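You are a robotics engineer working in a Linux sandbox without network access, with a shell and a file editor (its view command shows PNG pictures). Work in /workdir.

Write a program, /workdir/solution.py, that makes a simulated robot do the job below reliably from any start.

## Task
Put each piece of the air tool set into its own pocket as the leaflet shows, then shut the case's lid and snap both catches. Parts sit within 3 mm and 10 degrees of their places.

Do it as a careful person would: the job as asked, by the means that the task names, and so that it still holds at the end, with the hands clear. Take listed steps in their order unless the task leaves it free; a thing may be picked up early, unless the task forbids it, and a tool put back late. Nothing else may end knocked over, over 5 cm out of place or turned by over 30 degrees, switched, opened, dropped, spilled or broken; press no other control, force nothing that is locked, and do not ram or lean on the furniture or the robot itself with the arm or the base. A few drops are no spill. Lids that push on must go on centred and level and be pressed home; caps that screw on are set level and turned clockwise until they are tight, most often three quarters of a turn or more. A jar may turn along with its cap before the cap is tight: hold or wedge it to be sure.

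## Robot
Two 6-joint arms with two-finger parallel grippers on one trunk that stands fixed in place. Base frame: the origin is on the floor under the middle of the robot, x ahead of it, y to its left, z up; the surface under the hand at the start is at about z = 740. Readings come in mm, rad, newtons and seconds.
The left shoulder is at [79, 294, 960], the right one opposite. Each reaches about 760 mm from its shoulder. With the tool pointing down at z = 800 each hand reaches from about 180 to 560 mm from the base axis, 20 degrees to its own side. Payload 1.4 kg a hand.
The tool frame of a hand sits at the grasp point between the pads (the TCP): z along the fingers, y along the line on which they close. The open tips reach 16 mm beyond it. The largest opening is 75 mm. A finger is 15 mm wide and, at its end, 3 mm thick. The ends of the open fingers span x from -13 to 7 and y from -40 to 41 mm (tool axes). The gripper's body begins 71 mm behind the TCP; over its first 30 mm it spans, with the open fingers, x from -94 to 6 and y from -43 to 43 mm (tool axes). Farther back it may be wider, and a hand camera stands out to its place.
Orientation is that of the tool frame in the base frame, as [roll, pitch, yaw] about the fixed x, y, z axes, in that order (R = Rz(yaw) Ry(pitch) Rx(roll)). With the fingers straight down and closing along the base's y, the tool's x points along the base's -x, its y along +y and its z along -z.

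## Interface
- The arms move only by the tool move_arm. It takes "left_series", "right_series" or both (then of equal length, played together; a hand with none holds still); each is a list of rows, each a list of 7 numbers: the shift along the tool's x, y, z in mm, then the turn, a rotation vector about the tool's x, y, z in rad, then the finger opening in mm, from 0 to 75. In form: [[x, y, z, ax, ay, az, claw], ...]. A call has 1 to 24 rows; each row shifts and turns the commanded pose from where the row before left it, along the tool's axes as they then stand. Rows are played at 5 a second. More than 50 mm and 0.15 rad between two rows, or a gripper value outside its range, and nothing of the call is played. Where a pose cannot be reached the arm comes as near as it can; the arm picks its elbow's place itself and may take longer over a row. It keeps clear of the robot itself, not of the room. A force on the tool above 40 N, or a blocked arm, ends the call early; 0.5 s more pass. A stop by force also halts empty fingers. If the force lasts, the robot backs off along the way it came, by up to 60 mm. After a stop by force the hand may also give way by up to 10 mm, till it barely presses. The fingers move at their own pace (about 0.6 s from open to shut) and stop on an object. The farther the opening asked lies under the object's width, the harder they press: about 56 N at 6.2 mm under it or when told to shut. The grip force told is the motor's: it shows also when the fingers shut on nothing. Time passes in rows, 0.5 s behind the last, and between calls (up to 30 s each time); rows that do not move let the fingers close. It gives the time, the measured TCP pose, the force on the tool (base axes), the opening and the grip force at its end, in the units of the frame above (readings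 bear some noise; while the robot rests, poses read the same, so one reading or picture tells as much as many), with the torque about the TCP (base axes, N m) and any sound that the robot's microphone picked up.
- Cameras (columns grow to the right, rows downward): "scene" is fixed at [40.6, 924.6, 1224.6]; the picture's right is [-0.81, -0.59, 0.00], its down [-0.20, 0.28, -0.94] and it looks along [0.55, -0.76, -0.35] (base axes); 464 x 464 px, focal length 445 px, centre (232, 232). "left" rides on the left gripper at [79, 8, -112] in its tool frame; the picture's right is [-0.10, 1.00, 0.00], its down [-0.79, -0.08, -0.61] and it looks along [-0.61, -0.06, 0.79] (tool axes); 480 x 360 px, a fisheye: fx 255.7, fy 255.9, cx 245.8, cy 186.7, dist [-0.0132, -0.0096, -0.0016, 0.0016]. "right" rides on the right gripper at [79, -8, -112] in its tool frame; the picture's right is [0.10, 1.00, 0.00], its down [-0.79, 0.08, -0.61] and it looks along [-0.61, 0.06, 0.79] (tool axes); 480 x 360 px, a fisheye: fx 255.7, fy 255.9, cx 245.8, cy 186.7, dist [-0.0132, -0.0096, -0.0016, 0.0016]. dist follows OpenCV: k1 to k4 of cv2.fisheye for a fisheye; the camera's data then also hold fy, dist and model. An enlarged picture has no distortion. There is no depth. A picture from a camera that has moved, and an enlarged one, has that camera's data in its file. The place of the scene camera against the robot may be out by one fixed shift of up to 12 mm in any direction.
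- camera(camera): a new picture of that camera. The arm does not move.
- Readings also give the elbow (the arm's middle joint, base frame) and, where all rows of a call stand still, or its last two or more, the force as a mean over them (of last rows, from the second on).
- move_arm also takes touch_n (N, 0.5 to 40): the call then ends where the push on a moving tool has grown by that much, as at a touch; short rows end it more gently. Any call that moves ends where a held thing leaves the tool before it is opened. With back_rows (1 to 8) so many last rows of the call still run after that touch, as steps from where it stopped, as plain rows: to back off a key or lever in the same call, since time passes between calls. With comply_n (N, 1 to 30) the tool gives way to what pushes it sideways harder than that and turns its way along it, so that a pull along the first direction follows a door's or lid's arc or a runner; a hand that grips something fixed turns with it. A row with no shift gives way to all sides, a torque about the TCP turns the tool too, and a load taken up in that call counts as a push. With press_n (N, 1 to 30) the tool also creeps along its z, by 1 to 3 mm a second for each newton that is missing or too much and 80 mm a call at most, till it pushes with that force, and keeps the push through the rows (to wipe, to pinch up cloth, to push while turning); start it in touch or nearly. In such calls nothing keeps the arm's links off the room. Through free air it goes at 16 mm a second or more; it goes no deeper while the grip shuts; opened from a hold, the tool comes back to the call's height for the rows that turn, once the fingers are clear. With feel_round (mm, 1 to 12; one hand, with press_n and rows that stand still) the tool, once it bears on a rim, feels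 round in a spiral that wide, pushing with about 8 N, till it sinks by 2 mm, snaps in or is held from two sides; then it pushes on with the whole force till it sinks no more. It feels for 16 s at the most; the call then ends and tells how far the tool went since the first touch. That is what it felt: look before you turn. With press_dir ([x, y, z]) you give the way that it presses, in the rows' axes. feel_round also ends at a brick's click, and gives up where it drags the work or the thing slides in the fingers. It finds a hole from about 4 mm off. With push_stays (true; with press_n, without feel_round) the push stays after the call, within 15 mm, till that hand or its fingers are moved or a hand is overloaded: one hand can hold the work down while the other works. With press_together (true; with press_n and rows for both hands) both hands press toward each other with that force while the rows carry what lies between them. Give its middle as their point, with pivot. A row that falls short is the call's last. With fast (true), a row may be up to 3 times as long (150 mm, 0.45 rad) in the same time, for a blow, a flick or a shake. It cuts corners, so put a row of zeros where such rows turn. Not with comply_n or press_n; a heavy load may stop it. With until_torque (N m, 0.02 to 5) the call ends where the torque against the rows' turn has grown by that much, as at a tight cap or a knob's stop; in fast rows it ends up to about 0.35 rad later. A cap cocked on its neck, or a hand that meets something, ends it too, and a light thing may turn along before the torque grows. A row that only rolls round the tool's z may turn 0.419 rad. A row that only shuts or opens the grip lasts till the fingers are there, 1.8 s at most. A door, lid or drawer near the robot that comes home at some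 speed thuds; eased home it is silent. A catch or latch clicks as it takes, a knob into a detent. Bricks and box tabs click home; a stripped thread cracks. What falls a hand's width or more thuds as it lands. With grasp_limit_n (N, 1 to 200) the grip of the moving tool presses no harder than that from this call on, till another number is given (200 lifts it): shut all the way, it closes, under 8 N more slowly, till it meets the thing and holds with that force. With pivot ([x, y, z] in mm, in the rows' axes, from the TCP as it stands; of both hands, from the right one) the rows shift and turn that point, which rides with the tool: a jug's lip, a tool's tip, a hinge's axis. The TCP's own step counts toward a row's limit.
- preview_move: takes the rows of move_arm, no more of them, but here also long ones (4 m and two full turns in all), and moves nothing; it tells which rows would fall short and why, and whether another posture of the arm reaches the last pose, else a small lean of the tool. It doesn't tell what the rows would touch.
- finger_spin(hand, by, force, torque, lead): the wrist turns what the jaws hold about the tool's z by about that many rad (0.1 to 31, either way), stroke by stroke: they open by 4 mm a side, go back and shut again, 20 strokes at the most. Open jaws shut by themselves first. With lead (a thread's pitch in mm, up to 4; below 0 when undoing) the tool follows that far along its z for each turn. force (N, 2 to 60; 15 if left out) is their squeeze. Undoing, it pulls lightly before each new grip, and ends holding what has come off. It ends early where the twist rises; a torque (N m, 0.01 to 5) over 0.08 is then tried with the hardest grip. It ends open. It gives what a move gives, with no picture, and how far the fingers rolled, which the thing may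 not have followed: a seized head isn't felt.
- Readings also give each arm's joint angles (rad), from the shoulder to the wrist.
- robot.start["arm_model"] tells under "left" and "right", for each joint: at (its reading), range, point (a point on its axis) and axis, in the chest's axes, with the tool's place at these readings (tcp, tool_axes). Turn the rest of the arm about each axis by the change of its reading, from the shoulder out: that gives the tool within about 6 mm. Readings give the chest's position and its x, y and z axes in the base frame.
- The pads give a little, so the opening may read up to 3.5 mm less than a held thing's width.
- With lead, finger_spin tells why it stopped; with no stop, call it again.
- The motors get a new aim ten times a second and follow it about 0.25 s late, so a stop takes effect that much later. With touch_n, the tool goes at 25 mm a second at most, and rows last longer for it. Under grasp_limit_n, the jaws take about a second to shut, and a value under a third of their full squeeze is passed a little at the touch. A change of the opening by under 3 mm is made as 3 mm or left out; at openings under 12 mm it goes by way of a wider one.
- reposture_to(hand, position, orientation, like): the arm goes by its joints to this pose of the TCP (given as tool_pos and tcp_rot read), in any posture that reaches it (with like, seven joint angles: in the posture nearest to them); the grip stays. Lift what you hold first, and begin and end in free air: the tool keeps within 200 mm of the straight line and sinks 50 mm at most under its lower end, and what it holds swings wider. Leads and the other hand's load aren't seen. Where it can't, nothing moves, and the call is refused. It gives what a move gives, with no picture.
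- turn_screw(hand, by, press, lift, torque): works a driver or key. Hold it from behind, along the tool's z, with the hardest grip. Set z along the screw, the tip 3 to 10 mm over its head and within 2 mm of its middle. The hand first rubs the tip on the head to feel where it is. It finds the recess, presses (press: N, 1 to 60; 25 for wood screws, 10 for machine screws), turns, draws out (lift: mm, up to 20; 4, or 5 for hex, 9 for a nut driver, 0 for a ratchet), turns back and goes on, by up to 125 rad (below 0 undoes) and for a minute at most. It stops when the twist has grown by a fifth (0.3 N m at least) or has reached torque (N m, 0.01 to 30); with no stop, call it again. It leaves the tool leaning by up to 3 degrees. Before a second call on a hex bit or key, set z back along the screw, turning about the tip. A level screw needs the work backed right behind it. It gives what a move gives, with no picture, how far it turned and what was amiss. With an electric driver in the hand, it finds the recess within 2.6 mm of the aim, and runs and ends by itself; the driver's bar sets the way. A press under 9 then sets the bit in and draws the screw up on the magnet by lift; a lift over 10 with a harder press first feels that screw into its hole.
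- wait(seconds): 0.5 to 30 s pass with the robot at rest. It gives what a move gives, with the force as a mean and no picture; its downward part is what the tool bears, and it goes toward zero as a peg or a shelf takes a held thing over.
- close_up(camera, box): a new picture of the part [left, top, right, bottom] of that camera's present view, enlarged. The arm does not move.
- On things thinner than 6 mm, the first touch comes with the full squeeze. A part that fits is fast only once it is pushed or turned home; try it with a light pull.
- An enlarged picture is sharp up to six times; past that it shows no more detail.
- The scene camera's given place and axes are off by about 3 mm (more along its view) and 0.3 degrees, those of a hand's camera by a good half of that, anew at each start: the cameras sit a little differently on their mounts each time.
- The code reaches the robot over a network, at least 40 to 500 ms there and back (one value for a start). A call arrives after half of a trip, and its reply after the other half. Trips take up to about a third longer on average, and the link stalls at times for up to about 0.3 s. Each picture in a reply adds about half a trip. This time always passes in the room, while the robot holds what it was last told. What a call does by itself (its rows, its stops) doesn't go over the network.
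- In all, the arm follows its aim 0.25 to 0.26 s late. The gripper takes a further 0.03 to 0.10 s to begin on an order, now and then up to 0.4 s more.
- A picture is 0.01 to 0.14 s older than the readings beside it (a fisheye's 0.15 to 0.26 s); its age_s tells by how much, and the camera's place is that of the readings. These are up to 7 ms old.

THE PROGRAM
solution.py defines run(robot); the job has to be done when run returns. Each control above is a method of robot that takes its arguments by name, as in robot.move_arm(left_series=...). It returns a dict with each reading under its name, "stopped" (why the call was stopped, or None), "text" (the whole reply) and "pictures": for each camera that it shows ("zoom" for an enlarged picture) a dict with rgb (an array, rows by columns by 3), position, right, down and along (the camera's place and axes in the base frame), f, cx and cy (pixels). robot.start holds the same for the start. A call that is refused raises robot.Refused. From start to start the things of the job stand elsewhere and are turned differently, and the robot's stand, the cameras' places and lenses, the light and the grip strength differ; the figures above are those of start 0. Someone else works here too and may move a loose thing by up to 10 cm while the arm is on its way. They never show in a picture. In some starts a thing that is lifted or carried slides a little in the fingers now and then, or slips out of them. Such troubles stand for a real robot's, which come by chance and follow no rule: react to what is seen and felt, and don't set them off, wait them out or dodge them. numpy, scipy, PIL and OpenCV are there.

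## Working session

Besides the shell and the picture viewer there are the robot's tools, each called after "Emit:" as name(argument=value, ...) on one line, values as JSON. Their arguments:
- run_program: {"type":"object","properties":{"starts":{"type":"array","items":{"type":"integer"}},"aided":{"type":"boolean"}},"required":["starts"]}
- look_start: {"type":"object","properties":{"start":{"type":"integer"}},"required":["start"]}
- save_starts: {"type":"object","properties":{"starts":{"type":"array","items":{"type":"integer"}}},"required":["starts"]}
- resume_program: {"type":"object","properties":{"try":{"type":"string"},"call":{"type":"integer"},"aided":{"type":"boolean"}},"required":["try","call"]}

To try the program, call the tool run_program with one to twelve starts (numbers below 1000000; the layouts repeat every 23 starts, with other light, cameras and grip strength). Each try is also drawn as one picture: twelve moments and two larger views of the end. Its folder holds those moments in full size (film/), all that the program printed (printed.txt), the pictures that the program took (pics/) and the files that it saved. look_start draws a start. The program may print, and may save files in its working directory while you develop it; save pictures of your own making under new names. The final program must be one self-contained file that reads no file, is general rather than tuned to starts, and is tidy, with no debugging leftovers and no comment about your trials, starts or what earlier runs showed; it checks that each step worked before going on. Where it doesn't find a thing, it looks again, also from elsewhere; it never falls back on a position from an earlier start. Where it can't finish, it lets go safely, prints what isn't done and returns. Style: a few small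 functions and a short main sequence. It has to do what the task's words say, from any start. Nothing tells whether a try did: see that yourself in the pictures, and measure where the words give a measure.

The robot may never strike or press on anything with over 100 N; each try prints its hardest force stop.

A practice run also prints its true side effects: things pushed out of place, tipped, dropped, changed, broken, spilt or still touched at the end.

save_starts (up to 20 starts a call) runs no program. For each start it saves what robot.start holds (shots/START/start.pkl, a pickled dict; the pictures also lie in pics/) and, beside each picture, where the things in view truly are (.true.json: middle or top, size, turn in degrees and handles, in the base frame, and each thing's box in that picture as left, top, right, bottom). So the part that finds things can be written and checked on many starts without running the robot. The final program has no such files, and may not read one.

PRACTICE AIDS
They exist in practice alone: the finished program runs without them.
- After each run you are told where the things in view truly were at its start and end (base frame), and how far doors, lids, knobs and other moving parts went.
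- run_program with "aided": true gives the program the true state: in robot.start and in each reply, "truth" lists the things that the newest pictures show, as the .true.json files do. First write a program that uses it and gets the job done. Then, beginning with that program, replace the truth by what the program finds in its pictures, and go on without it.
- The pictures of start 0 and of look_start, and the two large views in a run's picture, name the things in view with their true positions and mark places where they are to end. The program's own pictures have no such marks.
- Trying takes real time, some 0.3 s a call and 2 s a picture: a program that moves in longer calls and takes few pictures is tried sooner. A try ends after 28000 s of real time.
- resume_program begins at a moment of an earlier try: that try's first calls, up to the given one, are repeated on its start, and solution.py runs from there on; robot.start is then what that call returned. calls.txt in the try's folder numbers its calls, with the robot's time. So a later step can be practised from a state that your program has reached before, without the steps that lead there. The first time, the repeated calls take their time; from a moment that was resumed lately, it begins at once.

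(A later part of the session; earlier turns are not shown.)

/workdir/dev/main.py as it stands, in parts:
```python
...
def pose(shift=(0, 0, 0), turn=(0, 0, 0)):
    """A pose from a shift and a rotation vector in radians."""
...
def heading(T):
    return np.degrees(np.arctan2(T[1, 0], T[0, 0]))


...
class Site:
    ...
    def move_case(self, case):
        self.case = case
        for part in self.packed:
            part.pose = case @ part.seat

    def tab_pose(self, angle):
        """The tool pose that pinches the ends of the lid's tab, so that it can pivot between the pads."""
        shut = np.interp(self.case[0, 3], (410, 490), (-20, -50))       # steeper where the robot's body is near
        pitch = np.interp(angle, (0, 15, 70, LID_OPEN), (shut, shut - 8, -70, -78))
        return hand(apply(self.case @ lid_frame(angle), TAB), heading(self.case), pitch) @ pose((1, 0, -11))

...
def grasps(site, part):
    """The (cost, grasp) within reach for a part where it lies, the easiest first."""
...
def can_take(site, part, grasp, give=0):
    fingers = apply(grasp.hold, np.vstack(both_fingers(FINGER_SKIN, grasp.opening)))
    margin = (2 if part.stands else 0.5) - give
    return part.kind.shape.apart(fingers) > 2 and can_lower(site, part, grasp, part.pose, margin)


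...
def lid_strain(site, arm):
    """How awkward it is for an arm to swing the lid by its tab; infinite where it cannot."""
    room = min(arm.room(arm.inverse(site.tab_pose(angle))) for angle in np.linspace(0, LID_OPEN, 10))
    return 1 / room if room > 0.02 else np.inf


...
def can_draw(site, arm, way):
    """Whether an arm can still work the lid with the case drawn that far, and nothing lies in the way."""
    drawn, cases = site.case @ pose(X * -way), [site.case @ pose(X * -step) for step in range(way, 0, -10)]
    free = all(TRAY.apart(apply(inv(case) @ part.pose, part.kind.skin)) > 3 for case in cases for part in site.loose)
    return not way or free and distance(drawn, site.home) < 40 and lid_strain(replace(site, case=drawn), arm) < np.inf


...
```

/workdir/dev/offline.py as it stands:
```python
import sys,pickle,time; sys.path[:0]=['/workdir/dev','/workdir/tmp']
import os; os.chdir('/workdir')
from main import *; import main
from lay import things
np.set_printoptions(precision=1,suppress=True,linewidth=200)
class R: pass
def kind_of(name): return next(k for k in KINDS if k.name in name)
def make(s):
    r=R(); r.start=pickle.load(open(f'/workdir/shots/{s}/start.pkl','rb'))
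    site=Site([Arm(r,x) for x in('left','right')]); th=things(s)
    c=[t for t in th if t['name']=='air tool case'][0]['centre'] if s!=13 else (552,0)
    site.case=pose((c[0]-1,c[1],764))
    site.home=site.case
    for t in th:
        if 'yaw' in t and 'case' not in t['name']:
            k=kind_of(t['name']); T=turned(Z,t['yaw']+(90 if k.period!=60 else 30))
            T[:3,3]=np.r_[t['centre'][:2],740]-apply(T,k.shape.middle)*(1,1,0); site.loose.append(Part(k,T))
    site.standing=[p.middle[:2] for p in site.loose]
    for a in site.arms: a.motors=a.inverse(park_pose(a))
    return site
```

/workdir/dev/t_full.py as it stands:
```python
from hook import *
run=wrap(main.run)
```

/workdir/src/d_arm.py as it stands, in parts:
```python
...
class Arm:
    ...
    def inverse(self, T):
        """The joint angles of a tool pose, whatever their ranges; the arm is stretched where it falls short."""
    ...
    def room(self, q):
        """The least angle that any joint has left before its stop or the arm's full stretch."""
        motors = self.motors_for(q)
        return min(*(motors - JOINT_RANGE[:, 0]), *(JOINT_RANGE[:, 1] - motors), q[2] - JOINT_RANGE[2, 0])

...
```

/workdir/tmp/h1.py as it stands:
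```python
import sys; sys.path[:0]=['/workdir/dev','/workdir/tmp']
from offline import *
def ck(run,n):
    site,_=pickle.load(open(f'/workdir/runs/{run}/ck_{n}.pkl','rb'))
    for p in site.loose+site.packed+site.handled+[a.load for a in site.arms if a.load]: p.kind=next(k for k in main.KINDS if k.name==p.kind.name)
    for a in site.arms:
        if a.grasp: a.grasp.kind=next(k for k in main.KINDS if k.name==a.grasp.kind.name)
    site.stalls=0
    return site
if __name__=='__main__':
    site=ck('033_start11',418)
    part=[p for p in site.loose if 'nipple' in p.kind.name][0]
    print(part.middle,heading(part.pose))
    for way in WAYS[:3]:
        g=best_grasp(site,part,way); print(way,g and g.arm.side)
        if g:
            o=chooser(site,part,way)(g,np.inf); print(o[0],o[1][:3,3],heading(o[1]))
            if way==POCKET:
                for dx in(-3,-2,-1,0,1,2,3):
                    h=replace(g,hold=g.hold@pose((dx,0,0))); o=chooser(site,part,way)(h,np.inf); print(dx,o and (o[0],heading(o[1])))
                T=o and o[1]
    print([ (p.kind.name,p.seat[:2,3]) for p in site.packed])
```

Emit:
run_program(starts=[24,25,26,28,32,33,34,35,37,39,40,45], aided=true)

```text
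start 24: the program ran to its end; ended at 1847 s after 634 calls; force stops 0; side effects: none; picture: runs/036_start24/film.png
truly, at the start (base frame, mm): blow gun middle [652.0, 335.0, 751.0], turned 128.0 degrees; dial gauge middle [663.0, -10.0, 752.0], turned -78.0 degrees; thread tape roll middle [521.0, -217.0, 749.0], turned -163.0 degrees; tire chuck middle [369.0, 268.0, 749.0], turned -107.0 degrees; quick coupler middle [625.0, -122.0, 762.0], turned 101.0 degrees; hex reducer middle [561.0, -404.0, 755.0], turned -12.0 degrees; quick coupler middle [622.0, -395.0, 762.0], turned -26.0 degrees; hex reducer middle [346.0, -238.0, 755.0], turned 37.0 degrees; steel nipple middle [605.0, -195.0, 760.0], turned -5.0 degrees; steel nipple middle [354.0, 47.0, 760.0], turned 75.0 degrees; steel nipple middle [373.0, -100.0, 760.0], turned -105.0 degrees; tee connector middle [652.0, 494.0, 748.0], turned -143.0 degrees; elbow connector middle [446.0, 402.0, 748.0], turned -1.0 degrees; straight connector middle [492.0, 334.0, 748.0], turned -88.0 degrees; left case catch middle [396.0, 135.0, 757.0], turned to 60.0 degrees (shut 0.0, open 60.0); air tool case middle [502.0, 50.0, 752.0], turned -90.0 degrees
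truly, at the end (base frame, mm): blow gun middle [509.0, 109.0, 766.0], turned -92.0 degrees; dial gauge middle [663.0, -10.0, 752.0], turned -78.0 degrees; thread tape roll middle [519.0, -55.0, 767.0], turned -140.0 degrees; tire chuck middle [418.0, 122.0, 768.0], turned -92.0 degrees; quick coupler middle [625.0, -122.0, 762.0], turned 101.0 degrees; hex reducer middle [561.0, -404.0, 755.0], turned -12.0 degrees; quick coupler middle [622.0, -395.0, 762.0], turned -26.0 degrees; hex reducer middle [346.0, -238.0, 755.0], turned 37.0 degrees; steel nipple middle [411.0, 18.0, 774.0], turned 27.0 degrees; steel nipple middle [450.0, 16.0, 774.0], turned 27.0 degrees; steel nipple middle [433.0, 48.0, 774.0], turned -32.0 degrees; tee connector middle [497.0, 88.0, 767.0], turned -92.0 degrees; elbow connector middle [453.0, 86.0, 767.0], turned -92.0 degrees; straight connector middle [451.0, 146.0, 768.0], turned -92.0 degrees
truly, parts that move: left case catch turns from 0 (shut) to 60 (open) degrees: 60 at the start, 60 to 60 on the way, 60 at the end; right case catch turns from 0 (shut) to 60 (open) degrees: 60 at the start, 60 to 60 on the way, 60 at the end; clear case lid turns from 0 (shut) to 108 (open) degrees: 108 at the start, 14.5 to 108 on the way, 108 at the end
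>> Setback: the tee connector does not go into its pocket.
>> Setback: the dial gauge cannot be brought to its pocket.
>> Setback: the dial gauge cannot be brought to its pocket.
>> Setback: the dial gauge cannot be brought to its pocket.
>> Setback: the dial gauge cannot be brought to its pocket.
>> Setback: the dial gauge cannot be brought to its pocket.
>> Setback: the dial gauge cannot be brought to its pocket.
>> Setback: the dial gauge cannot be brought to its pocket.
>> Not done: pack the dial gauge, pack the hex reducer, pack the quick coupler, check the pockets, shut the lid, snap the left catch, snap the right catch
real 2046.13 cpu 839.85 calls 634 pics 204

start 25: the program ran to its end; ended at 1047 s after 529 calls; force stops 0; side effects: none; picture: runs/036_start25/film.png
truly, at the start (base frame, mm): blow gun middle [603.0, 461.0, 751.0], turned 141.0 degrees; dial gauge middle [568.0, -377.0, 752.0], turned 159.0 degrees; thread tape roll middle [324.0, -355.0, 749.0], turned -89.0 degrees; tire chuck middle [466.0, 396.0, 749.0], turned -103.0 degrees; quick coupler middle [380.0, -245.0, 762.0], turned 111.0 degrees; hex reducer middle [484.0, -181.0, 755.0], turned 173.0 degrees; quick coupler middle [299.0, -193.0, 762.0], turned 98.0 degrees; hex reducer middle [633.0, -204.0, 755.0], turned 2.0 degrees; steel nipple middle [711.0, 31.0, 760.0], turned 146.0 degrees; steel nipple middle [394.0, -154.0, 760.0], turned -4.0 degrees; steel nipple middle [327.0, -139.0, 760.0], turned 19.0 degrees; tee connector middle [297.0, 154.0, 748.0], turned -61.0 degrees; elbow connector middle [485.0, 242.0, 748.0], turned 23.0 degrees; straight connector middle [374.0, 312.0, 748.0], turned -39.0 degrees; left case catch middle [346.0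, 135.0, 757.0], turned to 60.0 degrees (shut 0.0, open 60.0); air tool case middle [452.0, 50.0, 752.0], turned -90.0 degrees
truly, at the end (base frame, mm): blow gun middle [484.0, 113.0, 766.0], turned -90.0 degrees; dial gauge middle [489.0, 12.0, 766.0], turned -91.0 degrees; thread tape roll middle [501.0, -51.0, 767.0], turned -68.0 degrees; tire chuck middle [393.0, 121.0, 768.0], turned -90.0 degrees; quick coupler middle [442.0, -63.0, 770.0], turned 132.0 degrees; hex reducer middle [442.0, -22.0, 772.0], turned -150.0 degrees; quick coupler middle [396.0, -62.0, 770.0], turned 79.0 degrees; hex reducer middle [395.0, -23.0, 772.0], turned 28.0 degrees; steel nipple middle [412.0, 48.0, 774.0], turned 30.0 degrees; steel nipple middle [430.0, 16.0, 774.0], turned 31.0 degrees; steel nipple middle [392.0, 18.0, 774.0], turned 30.0 degrees; tee connector middle [473.0, 92.0, 767.0], turned -90.0 degrees; elbow connector middle [429.0, 86.0, 767.0], turned -90.0 degrees; straight connector middle [425.0, 149.0, 768.0], turned -90.0 degrees
truly, parts that move: left case catch turns from 0 (shut) to 60 (open) degrees: 60 at the start, -0 to 60 on the way, -0 at the end; right case catch turns from 0 (shut) to 60 (open) degrees: 60 at the start, 0.1 to 60 on the way, 0.1 at the end; clear case lid turns from 0 (shut) to 108 (open) degrees: 108 at the start, -0 to 108 on the way, -0 at the end
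>> Setback: the steel nipple does not go into its pocket.
>> The case is packed, shut and snapped.
real 922.81 cpu 123.33 calls 529 pics 208

start 26: the program ran to its end; ended at 976 s after 464 calls; force stops 0; side effects: none; picture: runs/036_start26/film.png
truly, at the start (base frame, mm): blow gun middle [587.0, 433.0, 751.0], turned 73.0 degrees; dial gauge middle [532.0, -502.0, 752.0], turned 69.0 degrees; thread tape roll middle [599.0, -269.0, 749.0], turned -98.0 degrees; tire chuck middle [404.0, 255.0, 749.0], turned -105.0 degrees; quick coupler middle [561.0, -339.0, 762.0], turned 75.0 degrees; hex reducer middle [295.0, -235.0, 755.0], turned 32.0 degrees; quick coupler middle [598.0, -196.0, 762.0], turned -28.0 degrees; hex reducer middle [515.0, -302.0, 755.0], turned 20.0 degrees; steel nipple middle [614.0, -84.0, 760.0], turned 102.0 degrees; steel nipple middle [307.0, -481.0, 760.0], turned -85.0 degrees; steel nipple middle [433.0, -281.0, 760.0], turned -90.0 degrees; tee connector middle [464.0, 368.0, 748.0], turned -61.0 degrees; elbow connector middle [343.0, 274.0, 748.0], turned -101.0 degrees; straight connector middle [314.0, 140.0, 748.0], turned -168.0 degrees; left case catch middle [346.0, 85.0, 757.0], turned to 60.0 degrees (shut 0.0, open 60.0); air tool case middle [452.0, 0.0, 752.0], turned -90.0 degrees
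truly, at the end (base frame, mm): blow gun middle [485.0, 63.0, 766.0], turned -90.0 degrees; dial gauge middle [490.0, -39.0, 766.0], turned -89.0 degrees; thread tape roll middle [502.0, -101.0, 767.0], turned -98.0 degrees; tire chuck middle [392.0, 73.0, 768.0], turned -90.0 degrees; quick coupler middle [395.0, -112.0, 770.0], turned 96.0 degrees; hex reducer middle [442.0, -72.0, 772.0], turned 30.0 degrees; quick coupler middle [443.0, -112.0, 770.0], turned -67.0 degrees; hex reducer middle [396.0, -73.0, 772.0], turned 90.0 degrees; steel nipple middle [410.0, -3.0, 774.0], turned 91.0 degrees; steel nipple middle [430.0, -32.0, 774.0], turned -30.0 degrees; steel nipple middle [391.0, -33.0, 774.0], turned -95.0 degrees; tee connector middle [473.0, 41.0, 767.0], turned -90.0 degrees; elbow connector middle [429.0, 36.0, 767.0], turned -90.0 degrees; straight connector middle [424.0, 98.0, 768.0], turned 90.0 degrees
truly, parts that move: left case catch turns from 0 (shut) to 60 (open) degrees: 60 at the start, -0 to 60 on the way, -0 at the end; right case catch turns from 0 (shut) to 60 (open) degrees: 60 at the start, 0.1 to 60 on the way, 0.1 at the end; clear case lid turns from 0 (shut) to 108 (open) degrees: 108 at the start, -0 to 108 on the way, -0 at the end
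>> The case is packed, shut and snapped.
real 905.15 cpu 132.46 calls 464 pics 187

start 28: the program ran to its end; ended at 975 s after 492 calls; force stops 0; side effects: none; picture: runs/036_start28/film.png
truly, at the start (base frame, mm): blow gun middle [647.0, 233.0, 751.0], turned 99.0 degrees; dial gauge middle [627.0, -111.0, 752.0], turned -26.0 degrees; thread tape roll middle [410.0, -495.0, 749.0], turned 144.0 degrees; tire chuck middle [499.0, 287.0, 749.0], turned -119.0 degrees; quick coupler middle [602.0, -297.0, 762.0], turned -11.0 degrees; hex reducer middle [356.0, -283.0, 755.0], turned 112.0 degrees; quick coupler middle [367.0, -187.0, 762.0], turned 10.0 degrees; hex reducer middle [319.0, -231.0, 755.0], turned 144.0 degrees; steel nipple middle [461.0, -334.0, 760.0], turned 72.0 degrees; steel nipple middle [490.0, -192.0, 760.0], turned 116.0 degrees; steel nipple middle [438.0, -378.0, 760.0], turned 150.0 degrees; tee connector middle [412.0, 381.0, 748.0], turned -97.0 degrees; elbow connector middle [406.0, 306.0, 748.0], turned 134.0 degrees; straight connector middle [361.0, 374.0, 748.0], turned 82.0 degrees; right case catch middle [346.0, -85.0, 757.0], turned to 60.0 degrees (shut 0.0, open 60.0); left case catch middle [346.0, 85.0, 757.0], turned to 60.0 degrees (shut 0.0, open 60.0)
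truly, at the end (base frame, mm): blow gun middle [484.0, 63.0, 766.0], turned -91.0 degrees; dial gauge middle [491.0, -39.0, 766.0], turned -90.0 degrees; thread tape roll middle [501.0, -102.0, 767.0], turned -178.0 degrees; tire chuck middle [392.0, 72.0, 768.0], turned -91.0 degrees; quick coupler middle [443.0, -112.0, 770.0], turned 8.0 degrees; hex reducer middle [443.0, -73.0, 772.0], turned 149.0 degrees; quick coupler middle [397.0, -111.0, 770.0], turned -11.0 degrees; hex reducer middle [396.0, -72.0, 772.0], turned 150.0 degrees; steel nipple middle [429.0, -34.0, 774.0], turned 150.0 degrees; steel nipple middle [391.0, -33.0, 774.0], turned 151.0 degrees; steel nipple middle [410.0, -2.0, 774.0], turned -150.0 degrees; tee connector middle [474.0, 42.0, 767.0], turned -90.0 degrees; elbow connector middle [430.0, 37.0, 767.0], turned -90.0 degrees; straight connector middle [425.0, 98.0, 768.0], turned 90.0 degrees
truly, parts that move: right case catch turns from 0 (shut) to 60 (open) degrees: 60 at the start, -0 to 60 on the way, -0 at the end; left case catch turns from 0 (shut) to 60 (open) degrees: 60 at the start, -0 to 60 on the way, -0 at the end; clear case lid turns from 0 (shut) to 108 (open) degrees: 108 at the start, -0 to 108 on the way, -0 at the end
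>> Setback: the blow gun slipped out of the jaws.
>> The case is packed, shut and snapped.
real 893.90 cpu 136.37 calls 492 pics 189

start 32: the program ran to its end; ended at 1362 s after 715 calls; force stops 1, the hardest at 40 N; side effects: none; picture: runs/036_start32/film.png
truly, at the start (base frame, mm): blow gun middle [590.0, 301.0, 751.0], turned 148.0 degrees; dial gauge middle [710.0, -276.0, 752.0], turned -50.0 degrees; thread tape roll middle [546.0, -421.0, 749.0], turned 157.0 degrees; tire chuck middle [484.0, 282.0, 749.0], turned -83.0 degrees; quick coupler middle [466.0, -351.0, 762.0], turned -56.0 degrees; hex reducer middle [574.0, -505.0, 755.0], turned -134.0 degrees; quick coupler middle [451.0, -440.0, 762.0], turned -116.0 degrees; hex reducer middle [732.0, -97.0, 755.0], turned 15.0 degrees; steel nipple middle [363.0, -273.0, 760.0], turned -122.0 degrees; steel nipple middle [486.0, -227.0, 760.0], turned -73.0 degrees; steel nipple middle [414.0, -228.0, 760.0], turned -90.0 degrees; tee connector middle [417.0, 210.0, 748.0], turned 82.0 degrees; elbow connector middle [405.0, 404.0, 748.0], turned -158.0 degrees; straight connector middle [361.0, 100.0, 748.0], turned 122.0 degrees; left case catch middle [396.0, 85.0, 757.0], turned to 60.0 degrees (shut 0.0, open 60.0); right case catch middle [396.0, -85.0, 757.0], turned to 60.0 degrees (shut 0.0, open 60.0)
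truly, at the end (base frame, mm): blow gun middle [534.0, 64.0, 766.0], turned -90.0 degrees; dial gauge middle [540.0, -39.0, 766.0], turned -89.0 degrees; thread tape roll middle [550.0, -103.0, 767.0], turned 175.0 degrees; tire chuck middle [443.0, 73.0, 768.0], turned -90.0 degrees; quick coupler middle [492.0, -112.0, 770.0], turned -57.0 degrees; hex reducer middle [493.0, -71.0, 772.0], turned -90.0 degrees; quick coupler middle [446.0, -112.0, 770.0], turned -80.0 degrees; hex reducer middle [446.0, -72.0, 772.0], turned -90.0 degrees; steel nipple middle [480.0, -32.0, 774.0], turned 150.0 degrees; steel nipple middle [442.0, -32.0, 774.0], turned -90.0 degrees; steel nipple middle [462.0, -2.0, 774.0], turned -30.0 degrees; tee connector middle [522.0, 40.0, 767.0], turned -91.0 degrees; elbow connector middle [479.0, 36.0, 767.0], turned -90.0 degrees; straight connector middle [476.0, 99.0, 768.0], turned 89.0 degrees
truly, parts that move: left case catch turns from 0 (shut) to 60 (open) degrees: 60 at the start, 0.1 to 60 on the way, 0.1 at the end; right case catch turns from 0 (shut) to 60 (open) degrees: 60 at the start, -0 to 60 on the way, -0 at the end; clear case lid turns from 0 (shut) to 108 (open) degrees: 108 at the start, -0 to 108 on the way, -0 at the end
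>> Setback: the blow gun does not go into its pocket.
>> Setback: the hex reducer does not go into its pocket.
>> Setback: the fingers met something on their way to the hex reducer.
>> Setback: the fingers met something on their way to the hex reducer.
>> Setback: the case is not where it was.
>> The case is packed, shut and snapped.
real 1164.71 cpu 147.80 calls 715 pics 274

start 33: the program ran to its end; ended at 810 s after 418 calls; force stops 0; side effects: none; picture: runs/036_start33/film.png
truly, at the start (base frame, mm): blow gun middle [638.0, 146.0, 751.0], turned 136.0 degrees; dial gauge middle [387.0, -420.0, 752.0], turned 45.0 degrees; thread tape roll middle [347.0, -320.0, 749.0], turned -121.0 degrees; tire chuck middle [365.0, 178.0, 749.0], turned -103.0 degrees; quick coupler middle [520.0, -273.0, 762.0], turned -38.0 degrees; hex reducer middle [706.0, -418.0, 755.0], turned -157.0 degrees; quick coupler middle [306.0, -413.0, 762.0], turned 49.0 degrees; hex reducer middle [569.0, -308.0, 755.0], turned 40.0 degrees; steel nipple middle [531.0, -545.0, 760.0], turned -160.0 degrees; steel nipple middle [288.0, 20.0, 760.0], turned -165.0 degrees; steel nipple middle [528.0, -385.0, 760.0], turned -33.0 degrees; tee connector middle [355.0, 308.0, 748.0], turned -14.0 degrees; elbow connector middle [403.0, 445.0, 748.0], turned -150.0 degrees; straight connector middle [524.0, 256.0, 748.0], turned 29.0 degrees; left case catch middle [346.0, 35.0, 757.0], turned to 60.0 degrees (shut 0.0, open 60.0); right case catch middle [346.0, -135.0, 757.0], turned to 60.0 degrees (shut 0.0, open 60.0)
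truly, at the end (base frame, mm): blow gun middle [485.0, 13.0, 766.0], turned -91.0 degrees; dial gauge middle [491.0, -89.0, 766.0], turned -90.0 degrees; thread tape roll middle [500.0, -151.0, 767.0], turned -2.0 degrees; tire chuck middle [392.0, 23.0, 768.0], turned -90.0 degrees; quick coupler middle [395.0, -162.0, 770.0], turned -15.0 degrees; hex reducer middle [442.0, -122.0, 772.0], turned -151.0 degrees; quick coupler middle [443.0, -162.0, 770.0], turned 87.0 degrees; hex reducer middle [395.0, -122.0, 772.0], turned 31.0 degrees; steel nipple middle [410.0, -52.0, 774.0], turned -90.0 degrees; steel nipple middle [391.0, -84.0, 774.0], turned -150.0 degrees; steel nipple middle [430.0, -84.0, 774.0], turned 30.0 degrees; tee connector middle [474.0, -10.0, 767.0], turned -90.0 degrees; elbow connector middle [428.0, -14.0, 767.0], turned -90.0 degrees; straight connector middle [424.0, 47.0, 768.0], turned -89.0 degrees
truly, parts that move: left case catch turns from 0 (shut) to 60 (open) degrees: 60 at the start, -0 to 60 on the way, -0 at the end; right case catch turns from 0 (shut) to 60 (open) degrees: 60 at the start, -0 to 60 on the way, -0 at the end; clear case lid turns from 0 (shut) to 108 (open) degrees: 108 at the start, -0 to 108 on the way, -0 at the end
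>> The case is packed, shut and snapped.
real 734.73 cpu 86.94 calls 418 pics 166

start 34: the program ran to its end; ended at 1028 s after 454 calls; force stops 0; side effects: none; picture: runs/036_start34/film.png
truly, at the start (base frame, mm): blow gun middle [520.0, 327.0, 751.0], turned 168.0 degrees; dial gauge middle [377.0, -158.0, 752.0], turned 82.0 degrees; thread tape roll middle [632.0, 29.0, 749.0], turned -125.0 degrees; tire chuck middle [348.0, 350.0, 749.0], turned -64.0 degrees; quick coupler middle [315.0, -336.0, 762.0], turned 145.0 degrees; hex reducer middle [688.0, -173.0, 755.0], turned -167.0 degrees; quick coupler middle [296.0, -40.0, 762.0], turned -141.0 degrees; hex reducer middle [599.0, -143.0, 755.0], turned 75.0 degrees; steel nipple middle [508.0, -276.0, 760.0], turned -36.0 degrees; steel nipple middle [400.0, -102.0, 760.0], turned -83.0 degrees; steel nipple middle [301.0, 4.0, 760.0], turned -86.0 degrees; tee connector middle [578.0, 561.0, 748.0], turned 114.0 degrees; elbow connector middle [296.0, 170.0, 748.0], turned 25.0 degrees; straight connector middle [501.0, 489.0, 748.0], turned 93.0 degrees; left case catch middle [346.0, 185.0, 757.0], turned to 60.0 degrees (shut 0.0, open 60.0); air tool case middle [452.0, 100.0, 752.0], turned -90.0 degrees
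truly, at the end (base frame, mm): blow gun middle [485.0, 163.0, 766.0], turned -91.0 degrees; dial gauge middle [490.0, 62.0, 766.0], turned -92.0 degrees; thread tape roll middle [500.0, -2.0, 767.0], turned -145.0 degrees; tire chuck middle [391.0, 173.0, 768.0], turned -90.0 degrees; quick coupler middle [442.0, -13.0, 770.0], turned -154.0 degrees; hex reducer middle [396.0, 27.0, 772.0], turned -90.0 degrees; quick coupler middle [395.0, -13.0, 770.0], turned -141.0 degrees; hex reducer middle [442.0, 28.0, 772.0], turned 90.0 degrees; steel nipple middle [392.0, 66.0, 774.0], turned 30.0 degrees; steel nipple middle [429.0, 67.0, 774.0], turned -30.0 degrees; steel nipple middle [412.0, 97.0, 774.0], turned -29.0 degrees; tee connector middle [473.0, 140.0, 767.0], turned -90.0 degrees; elbow connector middle [430.0, 137.0, 767.0], turned -90.0 degrees; straight connector middle [426.0, 198.0, 768.0], turned 91.0 degrees; left case catch middle [360.0, 185.0, 764.0], turned to -0.0 degrees (shut 0.0, open 60.0)
truly, parts that move: left case catch turns from 0 (shut) to 60 (open) degrees: 60 at the start, -0 to 60 on the way, -0 at the end; right case catch turns from 0 (shut) to 60 (open) degrees: 60 at the start, 0.1 to 60 on the way, 0.1 at the end; clear case lid turns from 0 (shut) to 108 (open) degrees: 108 at the start, -0 to 108 on the way, -0 at the end
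>> Setback: the blow gun slipped out of the jaws.
>> The case is packed, shut and snapped.
real 924.29 cpu 148.05 calls 454 pics 168

start 35: the program ran to its end; ended at 972 s after 473 calls; force stops 0; side effects: none; picture: runs/036_start35/film.png
truly, at the start (base frame, mm): blow gun middle [511.0, 217.0, 751.0], turned -151.0 degrees; dial gauge middle [742.0, -122.0, 752.0], turned 82.0 degrees; thread tape roll middle [342.0, -504.0, 749.0], turned 157.0 degrees; tire chuck middle [385.0, 225.0, 749.0], turned -103.0 degrees; quick coupler middle [422.0, -435.0, 762.0], turned -84.0 degrees; hex reducer middle [497.0, -315.0, 755.0], turned -156.0 degrees; quick coupler middle [507.0, -263.0, 762.0], turned -171.0 degrees; hex reducer middle [384.0, -294.0, 755.0], turned 48.0 degrees; steel nipple middle [307.0, -352.0, 760.0], turned -119.0 degrees; steel nipple middle [651.0, -386.0, 760.0], turned 53.0 degrees; steel nipple middle [625.0, -280.0, 760.0], turned 140.0 degrees; tee connector middle [480.0, 339.0, 748.0], turned 11.0 degrees; elbow connector middle [626.0, 128.0, 748.0], turned 31.0 degrees; straight connector middle [681.0, 43.0, 748.0], turned -22.0 degrees; left case catch middle [346.0, 35.0, 757.0], turned to 60.0 degrees (shut 0.0, open 60.0); air tool case middle [451.0, -50.0, 752.0], turned -90.0 degrees
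truly, at the end (base frame, mm): blow gun middle [484.0, 14.0, 766.0], turned -90.0 degrees; dial gauge middle [490.0, -88.0, 766.0], turned -89.0 degrees; thread tape roll middle [500.0, -153.0, 767.0], turned -65.0 degrees; tire chuck middle [392.0, 23.0, 768.0], turned -90.0 degrees; quick coupler middle [442.0, -162.0, 770.0], turned -44.0 degrees; hex reducer middle [442.0, -122.0, 772.0], turned 150.0 degrees; quick coupler middle [395.0, -163.0, 770.0], turned -151.0 degrees; hex reducer middle [396.0, -122.0, 772.0], turned 31.0 degrees; steel nipple middle [410.0, -51.0, 774.0], turned -29.0 degrees; steel nipple middle [391.0, -84.0, 774.0], turned 91.0 degrees; steel nipple middle [429.0, -84.0, 774.0], turned -149.0 degrees; tee connector middle [472.0, -10.0, 767.0], turned -91.0 degrees; elbow connector middle [428.0, -15.0, 767.0], turned -90.0 degrees; straight connector middle [424.0, 49.0, 768.0], turned -90.0 degrees
truly, parts that move: left case catch turns from 0 (shut) to 60 (open) degrees: 60 at the start, -0 to 60 on the way, -0 at the end; right case catch turns from 0 (shut) to 60 (open) degrees: 60 at the start, -0 to 60 on the way, -0 at the end; clear case lid turns from 0 (shut) to 108 (open) degrees: 108 at the start, -0 to 108 on the way, -0 at the end
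>> The case is packed, shut and snapped.
real 877.33 cpu 110.32 calls 473 pics 177

start 37: the program ran to its end; ended at 991 s after 479 calls; force stops 0; side effects: none; picture: runs/036_start37/film.png
truly, at the start (base frame, mm): blow gun middle [579.0, 314.0, 751.0], turned 63.0 degrees; dial gauge middle [639.0, -84.0, 752.0], turned -153.0 degrees; thread tape roll middle [412.0, -430.0, 749.0], turned -147.0 degrees; tire chuck middle [310.0, 354.0, 749.0], turned -95.0 degrees; quick coupler middle [477.0, -158.0, 762.0], turned -91.0 degrees; hex reducer middle [295.0, 128.0, 755.0], turned -114.0 degrees; quick coupler middle [649.0, -208.0, 762.0], turned -14.0 degrees; hex reducer middle [539.0, -292.0, 755.0], turned 32.0 degrees; steel nipple middle [787.0, -264.0, 760.0], turned 129.0 degrees; steel nipple middle [505.0, -355.0, 760.0], turned 37.0 degrees; steel nipple middle [338.0, -183.0, 760.0], turned 103.0 degrees; tee connector middle [434.0, 422.0, 748.0], turned 59.0 degrees; elbow connector middle [530.0, 457.0, 748.0], turned -12.0 degrees; straight connector middle [428.0, 256.0, 748.0], turned -38.0 degrees; left case catch middle [346.0, 135.0, 757.0], turned to 60.0 degrees (shut 0.0, open 60.0); air tool case middle [452.0, 50.0, 752.0], turned -90.0 degrees
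truly, at the end (base frame, mm): blow gun middle [485.0, 114.0, 766.0], turned -91.0 degrees; dial gauge middle [490.0, 11.0, 766.0], turned -91.0 degrees; thread tape roll middle [501.0, -51.0, 767.0], turned -125.0 degrees; tire chuck middle [395.0, 123.0, 768.0], turned -90.0 degrees; quick coupler middle [395.0, -63.0, 770.0], turned -70.0 degrees; hex reducer middle [443.0, -23.0, 772.0], turned -150.0 degrees; quick coupler middle [442.0, -62.0, 770.0], turned 8.0 degrees; hex reducer middle [396.0, -23.0, 772.0], turned 90.0 degrees; steel nipple middle [410.0, 48.0, 774.0], turned 150.0 degrees; steel nipple middle [391.0, 17.0, 774.0], turned 91.0 degrees; steel nipple middle [430.0, 16.0, 774.0], turned 151.0 degrees; tee connector middle [474.0, 91.0, 767.0], turned -90.0 degrees; elbow connector middle [430.0, 85.0, 767.0], turned -91.0 degrees; straight connector middle [425.0, 148.0, 768.0], turned -92.0 degrees
truly, parts that move: left case catch turns from 0 (shut) to 60 (open) degrees: 60 at the start, 0.1 to 60 on the way, 0.1 at the end; right case catch turns from 0 (shut) to 60 (open) degrees: 60 at the start, 0.1 to 60 on the way, 0.1 at the end; clear case lid turns from 0 (shut) to 108 (open) degrees: 108 at the start, -0 to 108 on the way, -0 at the end
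>> The case is packed, shut and snapped.
real 924.38 cpu 140.07 calls 479 pics 181

start 39: the program ran to its end; ended at 1210 s after 529 calls; force stops 0; side effects: none; picture: runs/036_start39/film.png
truly, at the start (base frame, mm): blow gun middle [447.0, 197.0, 751.0], turned -3.0 degrees; dial gauge middle [460.0, -558.0, 752.0], turned 124.0 degrees; thread tape roll middle [312.0, -264.0, 749.0], turned -40.0 degrees; tire chuck middle [310.0, 255.0, 749.0], turned -83.0 degrees; quick coupler middle [368.0, -403.0, 762.0], turned 86.0 degrees; hex reducer middle [405.0, -248.0, 755.0], turned -69.0 degrees; quick coupler middle [254.0, -507.0, 762.0], turned 24.0 degrees; hex reducer middle [471.0, -296.0, 755.0], turned 158.0 degrees; steel nipple middle [260.0, -189.0, 760.0], turned 35.0 degrees; steel nipple middle [243.0, -343.0, 760.0], turned 51.0 degrees; steel nipple middle [460.0, -468.0, 760.0], turned -52.0 degrees; tee connector middle [634.0, 265.0, 748.0], turned 165.0 degrees; elbow connector middle [550.0, -98.0, 748.0], turned -101.0 degrees; straight connector middle [262.0, 161.0, 748.0], turned 177.0 degrees; left case catch middle [296.0, 35.0, 757.0], turned to 60.0 degrees (shut 0.0, open 60.0); air tool case middle [401.0, -50.0, 752.0], turned -90.0 degrees
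truly, at the end (base frame, mm): blow gun middle [433.0, 13.0, 766.0], turned -91.0 degrees; dial gauge middle [439.0, -89.0, 766.0], turned -91.0 degrees; thread tape roll middle [451.0, -152.0, 767.0], turned 75.0 degrees; tire chuck middle [341.0, 23.0, 768.0], turned -90.0 degrees; quick coupler middle [346.0, -163.0, 770.0], turned 104.0 degrees; hex reducer middle [346.0, -123.0, 772.0], turned -30.0 degrees; quick coupler middle [392.0, -162.0, 770.0], turned 84.0 degrees; hex reducer middle [393.0, -123.0, 772.0], turned 150.0 degrees; steel nipple middle [341.0, -84.0, 774.0], turned -29.0 degrees; steel nipple middle [360.0, -52.0, 774.0], turned 151.0 degrees; steel nipple middle [379.0, -84.0, 774.0], turned 30.0 degrees; tee connector middle [424.0, -10.0, 767.0], turned -90.0 degrees; elbow connector middle [378.0, -14.0, 767.0], turned -90.0 degrees; straight connector middle [375.0, 47.0, 768.0], turned 89.0 degrees; right case catch middle [310.0, -136.0, 764.0], turned to -0.0 degrees (shut 0.0, open 60.0)
truly, parts that move: left case catch turns from 0 (shut) to 60 (open) degrees: 60 at the start, 0.1 to 60 on the way, 0.1 at the end; right case catch turns from 0 (shut) to 60 (open) degrees: 60 at the start, -0 to 60 on the way, -0 at the end; clear case lid turns from 0 (shut) to 108 (open) degrees: 108 at the start, -0 to 108 on the way, -0 at the end
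>> The case is packed, shut and snapped.
real 937.60 cpu 107.55 calls 529 pics 209

start 40: the program ran to its end; ended at 1270 s after 569 calls; force stops 0; side effects: none; picture: runs/036_start40/film.png
truly, at the start (base frame, mm): blow gun middle [532.0, 232.0, 751.0], turned 96.0 degrees; dial gauge middle [513.0, -433.0, 752.0], turned 55.0 degrees; thread tape roll middle [601.0, -117.0, 749.0], turned 53.0 degrees; tire chuck middle [392.0, 330.0, 749.0], turned -72.0 degrees; quick coupler middle [518.0, -281.0, 762.0], turned -110.0 degrees; hex reducer middle [251.0, -60.0, 755.0], turned 128.0 degrees; quick coupler middle [336.0, -228.0, 762.0], turned 162.0 degrees; hex reducer middle [276.0, -434.0, 755.0], turned -116.0 degrees; steel nipple middle [324.0, -298.0, 760.0], turned -51.0 degrees; steel nipple middle [299.0, -186.0, 760.0], turned -70.0 degrees; steel nipple middle [405.0, -393.0, 760.0], turned -165.0 degrees; tee connector middle [276.0, 378.0, 748.0], turned -81.0 degrees; elbow connector middle [334.0, 199.0, 748.0], turned 26.0 degrees; straight connector middle [260.0, 56.0, 748.0], turned 18.0 degrees; left case catch middle [296.0, 85.0, 757.0], turned to 60.0 degrees (shut 0.0, open 60.0); air tool case middle [402.0, 0.0, 752.0], turned -90.0 degrees
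truly, at the end (base frame, mm): blow gun middle [436.0, 62.0, 766.0], turned -90.0 degrees; dial gauge middle [441.0, -39.0, 766.0], turned -90.0 degrees; thread tape roll middle [452.0, -103.0, 767.0], turned 135.0 degrees; tire chuck middle [343.0, 73.0, 768.0], turned -90.0 degrees; quick coupler middle [392.0, -113.0, 770.0], turned -89.0 degrees; hex reducer middle [394.0, -72.0, 772.0], turned 30.0 degrees; quick coupler middle [345.0, -113.0, 770.0], turned 146.0 degrees; hex reducer middle [346.0, -73.0, 772.0], turned -90.0 degrees; steel nipple middle [342.0, -34.0, 774.0], turned 37.0 degrees; steel nipple middle [380.0, -34.0, 774.0], turned -30.0 degrees; steel nipple middle [360.0, -3.0, 774.0], turned -89.0 degrees; tee connector middle [423.0, 41.0, 767.0], turned -90.0 degrees; elbow connector middle [381.0, 37.0, 767.0], turned -90.0 degrees; straight connector middle [375.0, 98.0, 768.0], turned 90.0 degrees
truly, parts that move: left case catch turns from 0 (shut) to 60 (open) degrees: 60 at the start, -0 to 60 on the way, -0 at the end; right case catch turns from 0 (shut) to 60 (open) degrees: 60 at the start, -0 to 60 on the way, -0 at the end; clear case lid turns from 0 (shut) to 108 (open) degrees: 108 at the start, -0 to 108 on the way, -0 at the end
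>> Setback: the straight connector does not go into its pocket.
>> The case is packed, shut and snapped.
real 972.10 cpu 124.53 calls 569 pics 229

start 45: the program ran to its end; ended at 1092 s after 526 calls; force stops 0; side effects: none; picture: runs/036_start45/film.png
truly, at the start (base frame, mm): blow gun middle [663.0, 315.0, 751.0], turned 158.0 degrees; dial gauge middle [501.0, -312.0, 752.0], turned 102.0 degrees; thread tape roll middle [664.0, -25.0, 749.0], turned -159.0 degrees; tire chuck middle [523.0, 381.0, 749.0], turned -121.0 degrees; quick coupler middle [406.0, -107.0, 762.0], turned 148.0 degrees; hex reducer middle [332.0, -6.0, 755.0], turned -163.0 degrees; quick coupler middle [543.0, -226.0, 762.0], turned 49.0 degrees; hex reducer middle [368.0, -238.0, 755.0], turned -14.0 degrees; steel nipple middle [432.0, -227.0, 760.0], turned -26.0 degrees; steel nipple middle [598.0, -149.0, 760.0], turned 96.0 degrees; steel nipple middle [651.0, -228.0, 760.0], turned -100.0 degrees; tee connector middle [590.0, 603.0, 748.0], turned 69.0 degrees; elbow connector middle [448.0, 491.0, 748.0], turned 33.0 degrees; straight connector middle [622.0, 466.0, 748.0], turned 75.0 degrees; left case catch middle [396.0, 185.0, 757.0], turned to 60.0 degrees (shut 0.0, open 60.0); right case catch middle [396.0, 15.0, 757.0], turned to 60.0 degrees (shut 0.0, open 60.0)
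truly, at the end (base frame, mm): blow gun middle [534.0, 164.0, 766.0], turned -90.0 degrees; dial gauge middle [540.0, 62.0, 766.0], turned -92.0 degrees; thread tape roll middle [550.0, -3.0, 767.0], turned 166.0 degrees; tire chuck middle [443.0, 172.0, 768.0], turned -90.0 degrees; quick coupler middle [493.0, -12.0, 770.0], turned 148.0 degrees; hex reducer middle [493.0, 27.0, 772.0], turned -149.0 degrees; quick coupler middle [445.0, -13.0, 770.0], turned 69.0 degrees; hex reducer middle [447.0, 28.0, 772.0], turned 30.0 degrees; steel nipple middle [479.0, 67.0, 774.0], turned 31.0 degrees; steel nipple middle [462.0, 98.0, 774.0], turned 91.0 degrees; steel nipple middle [443.0, 67.0, 774.0], turned -32.0 degrees; tee connector middle [523.0, 140.0, 767.0], turned -90.0 degrees; elbow connector middle [479.0, 136.0, 767.0], turned -89.0 degrees; straight connector middle [476.0, 198.0, 768.0], turned 91.0 degrees; left case catch middle [410.0, 185.0, 764.0], turned to -0.0 degrees (shut 0.0, open 60.0)
truly, parts that move: left case catch turns from 0 (shut) to 60 (open) degrees: 60 at the start, -0 to 60 on the way, -0 at the end; right case catch turns from 0 (shut) to 60 (open) degrees: 60 at the start, 0.1 to 60 on the way, 0.1 at the end; clear case lid turns from 0 (shut) to 108 (open) degrees: 108 at the start, -0 to 108 on the way, -0 at the end
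>> The case is packed, shut and snapped.
real 935.60 cpu 137.35 calls 526 pics 200
```

```bash
cd /workdir; X="case met" W=170 ./n 036_start24 330 520 | grep -v -e "load pic" | sed -n 1,36p; for s in 28 34; do X="case met" W=150 ./n 036_start$s | grep -B5 "slipped"; done
```

```text
[333] again pic 140 steel nipple (array([6.9, 4.4, 0. ]), -2)
[333] PICK steel nipple left [386.3 -80.7 760.5] z0 -0.00 yaw -72 pitch -15 tilt 0 w 16.40 t 634.30
[341] INSERT yaw 3 pitch -15 q [0.52, 0.84, 1.42, 0.65, 1.71, 0.56] z -6.99
[349] SEATED pic 145 steel nipple met 0.87 [-0.1 0. 0.5] mid [-43.6 -1.8 10.5] TRUE [-40. -2. 10.] yaw 60 tilt 0 case [501.0,
[352] again pic 146 tape roll (array([2.8, 0.3, 0. ]), 0)
[352] PICK tape roll right [ 536.9 -192.2 749. ] z0 -0.00 yaw 10 pitch -28 tilt 0 w 48 t 676.10
[360] INSERT yaw 33 pitch -28 q [0.5, 1.04, 1.08, 0.52, 1.53, -0.07] z -6.00
[372] SEATED pic 153 tape roll met 0.96 [-0.2 -0.7 -0. ] mid [ 45.8 -101.8 3. ] TRUE [ 50. -102. 3.] yaw -48 tilt 0 case [50
[375] RELOCATE pic 154 left met 0.98 [509.6 76.7] 2.90
[378] SWING left 108.00 2 gap 49.80
[386] again pic 155 dial gauge (array([ 9.2, -6.5, 0. ]), 1)
[386] SWING left 2 108.00 gap 49.90
[394] RELOCATE pic 156 left met 0.97 [493.6 76.5] 2.37
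[396] RELOCATE pic 157 left met 0.99 [493.8 77.2] 2.41
[399] SWING left 108.00 2 gap 49.80
[401] SWING left 2 108.00 gap 49.90
[407] RELOCATE pic 158 left met 0.98 [493.3 76.8] 2.32
[409] RELOCATE pic 159 left met 0.98 [493.4 76.5] 2.28
[412] SWING left 108.00 2 gap 49.90
[417] again pic 160 dial gauge (array([ -3.2, -19.1, 0. ]), 11)
[419] again pic 161 dial gauge (array([ 8.9, 12.4, 0. ]), -11)
[419] SWING left 2 108.00 gap 49.90
[427] RELOCATE pic 162 left met 0.99 [493.3 76.5] 2.23
[429] RELOCATE pic 163 left met 0.99 [493.5 76.5] 2.21
[432] SWING left 108.00 2 gap 49.70
[437] again pic 164 dial gauge (array([ 8.2, -2.2, 0. ]), 0)
[437] SWING left 2 108.00 gap 49.90
[445] RELOCATE pic 165 left met 0.97 [493.2 76. ] 1.98
[447] RELOCATE pic 166 left met 0.99 [493.4 75.9] 1.98
[450] SWING left 108.00 2 gap 49.70
[455] again pic 167 dial gauge (array([13.4, -2.8, 0. ]), 0)
[455] SWING left 2 108.00 gap 49.90
[463] RELOCATE pic 168 left met 0.98 [492.9 75.8] 1.73
[463] >> Setback: the dial gauge cannot be brought to its pocket.
[465] RELOCATE pic 169 left met 0.99 [493.3 75.9] 1.76
[467] RELOCATE pic 170 left met 0.99 [493.3 76.8] 1.90
[178] again pic 76 blow gun (array([ 0.1, -3.9, 0. ]), 0)
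[178] PICK blow gun left [539.9 301.1 751. ] z0 -0.03 yaw 105 pitch -15 tilt 0 w 21.70 t 341.90
[185] load pic 78 met 0.86 n 1 gap 22.40 grip [-0.5 -0.6 0.4 -0.5 0. -0.3]
[185] INSERT yaw -16 pitch -15 q [0.44, 0.88, 1.35, 0.65, 1.61, 0.16] z -8.34
[186] reply: stopped in row 5 (left hand): the held thing left the tool; the commanded pose is now the measured one ['stopped in row 5 (left hand): th
[186] >> Setback: the blow gun slipped out of the jaws.
[155] again pic 68 blow gun (array([ 1.5, -6. , 0. ]), 1)
[155] PICK blow gun left [509.9 330.7 751.1] z0 0.06 yaw 67 pitch -15 tilt 0 w 21.70 t 315.70
[162] load pic 70 met 0.77 n 1 gap 22.30 grip [ 1. -0.6 -0.5 -0.3 0.7 0.9]
[162] SET DOWN [495.2 437.2] 120.00 tilt 0
[164] reply: stopped in row 3 (left hand): the held thing left the tool; the commanded pose is now the measured one ['stopped in row 3 (left hand): th
[164] >> Setback: the blow gun slipped out of the jaws.
```

```bash
cd /workdir && export OMP_NUM_THREADS=1 OPENBLAS_NUM_THREADS=1 && cat > tmp/h6.py <<'E'
from h1 import *
import glob
ns=sorted(int(f.split('ck_')[1][:-4]) for f in glob.glob('runs/036_start24/ck_*')); print([n for n in ns if 360<n<470])
for n in (372,394,445):
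    site=ck('036_start24',n); part=[p for p in site.loose if 'gauge' in p.kind.name][0]; print(n,part.middle,site.case[:2,3],heading(site.case),'home',site.home[:2,3])
site=ck('036_start24',445); part=[p for p in site.loose if 'gauge' in p.kind.name][0]
print([np.degrees(a.errors[:6]) for a in site.arms]); site.move_case(site.home)
for holder in site.arms:
  for draw in (0,20,35,50,65,80,100):
    trial=replace(site,case=site.case@pose(X*-draw),lid=2,holder=holder); t=time.time()
    G=grasps(trial,part); ok=[(round(c,1),round(np.degrees(np.arctan2((part.pose@g.hold)[2,0],-(part.pose@g.hold)[2,2])))) for c,g in G if can_take(trial,part,g)]
    print(holder.side,draw,'room',round(holder.room(holder.inverse(trial.tab_pose(2))),2),'strain',round(lid_strain(trial,holder),1),'can',can_draw(site,holder,draw),len(G),len(ok),[(float(a),b) for a,b in ok[:2]])
E
./py tmp/h6.py
```

```text
[372, 394, 407, 427, 445, 463, 465]
372 [667.6  28.2 752.1] [509.8  76.5] 2.977612168189813 home [510.   76.7]
394 [665.8  26.6 752.1] [493.6  76.5] 2.3706262169740278 home [510.   76.7]
445 [663.3  25.2 752.1] [493.2  76. ] 1.977934838095136 home [510.   76.7]
[array([-3.2, -0.7,  0.1,  1.5,  0.3, -2.4]), array([ 2.1,  0.2, -1.2, -4. , -0.8,  2.2])]
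left 0 room 0.66 strain 1.6 can True 51 0 []
left 20 room 0.61 strain 1.7 can True 51 2 [(12.7, -58), (15.7, -56)]
left 35 room 0.65 strain 1.6 can True 51 5 [(12.0, -56), (12.7, -58)]
left 50 room 0.68 strain 1.5 can False 51 5 [(12.0, -56), (12.7, -58)]
left 65 room 0.72 strain 1.4 can False 51 5 [(12.0, -56), (12.7, -58)]
left 80 room 0.76 strain 1.4 can False 51 13 [(7.5, -54), (7.6, -53)]
left 100 room 0.8 strain 1.5 can False 51 13 [(7.5, -54), (7.6, -53)]
right 0 room 0.73 strain 3.3 can True 87 0 []
right 20 room 0.71 strain 2.0 can True 87 0 []
right 35 room 0.78 strain 1.6 can True 87 0 []
right 50 room 0.85 strain 1.6 can False 87 0 []
right 65 room 0.93 strain 1.7 can False 87 0 []
right 80 room 0.89 strain 1.7 can False 87 0 []
right 100 room 0.77 strain 1.8 can False 87 0 []
```

```bash
cd /workdir; ls; wc -l src/*.py; cat build.py; cat solution.py
```

```text
build.py
dev
n
pics
py
runs
shots
solution.py
src
start0
tmp
   89 src/a_base.py
  274 src/b_models.py
  367 src/c_vision.py
  182 src/d_arm.py
  284 src/e_plan.py
  164 src/f_find.py
  145 src/g_grasp.py
  144 src/h_handle.py
   92 src/i_lid.py
  170 src/j_main.py
 1911 total
"""build.py final | build.py dev NAME (runs dev/NAME.py:run with logging)"""
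import sys,glob
src=''.join(open(f).read() for f in sorted(glob.glob('/workdir/src/*.py'))).rstrip()+'\n'
open('/workdir/dev/main.py','w').write(src)
if len(sys.argv)>1 and sys.argv[1]=='final': open('/workdir/solution.py','w').write(src)
elif len(sys.argv)>2:
    open('/workdir/solution.py','w').write(f"import sys\nsys.path.insert(0,'/workdir/dev')\nfrom {sys.argv[2]} import run\n")
print(src.count('\n'),'lines')
import sys
sys.path.insert(0,'/workdir/dev')
from t_full import run
```

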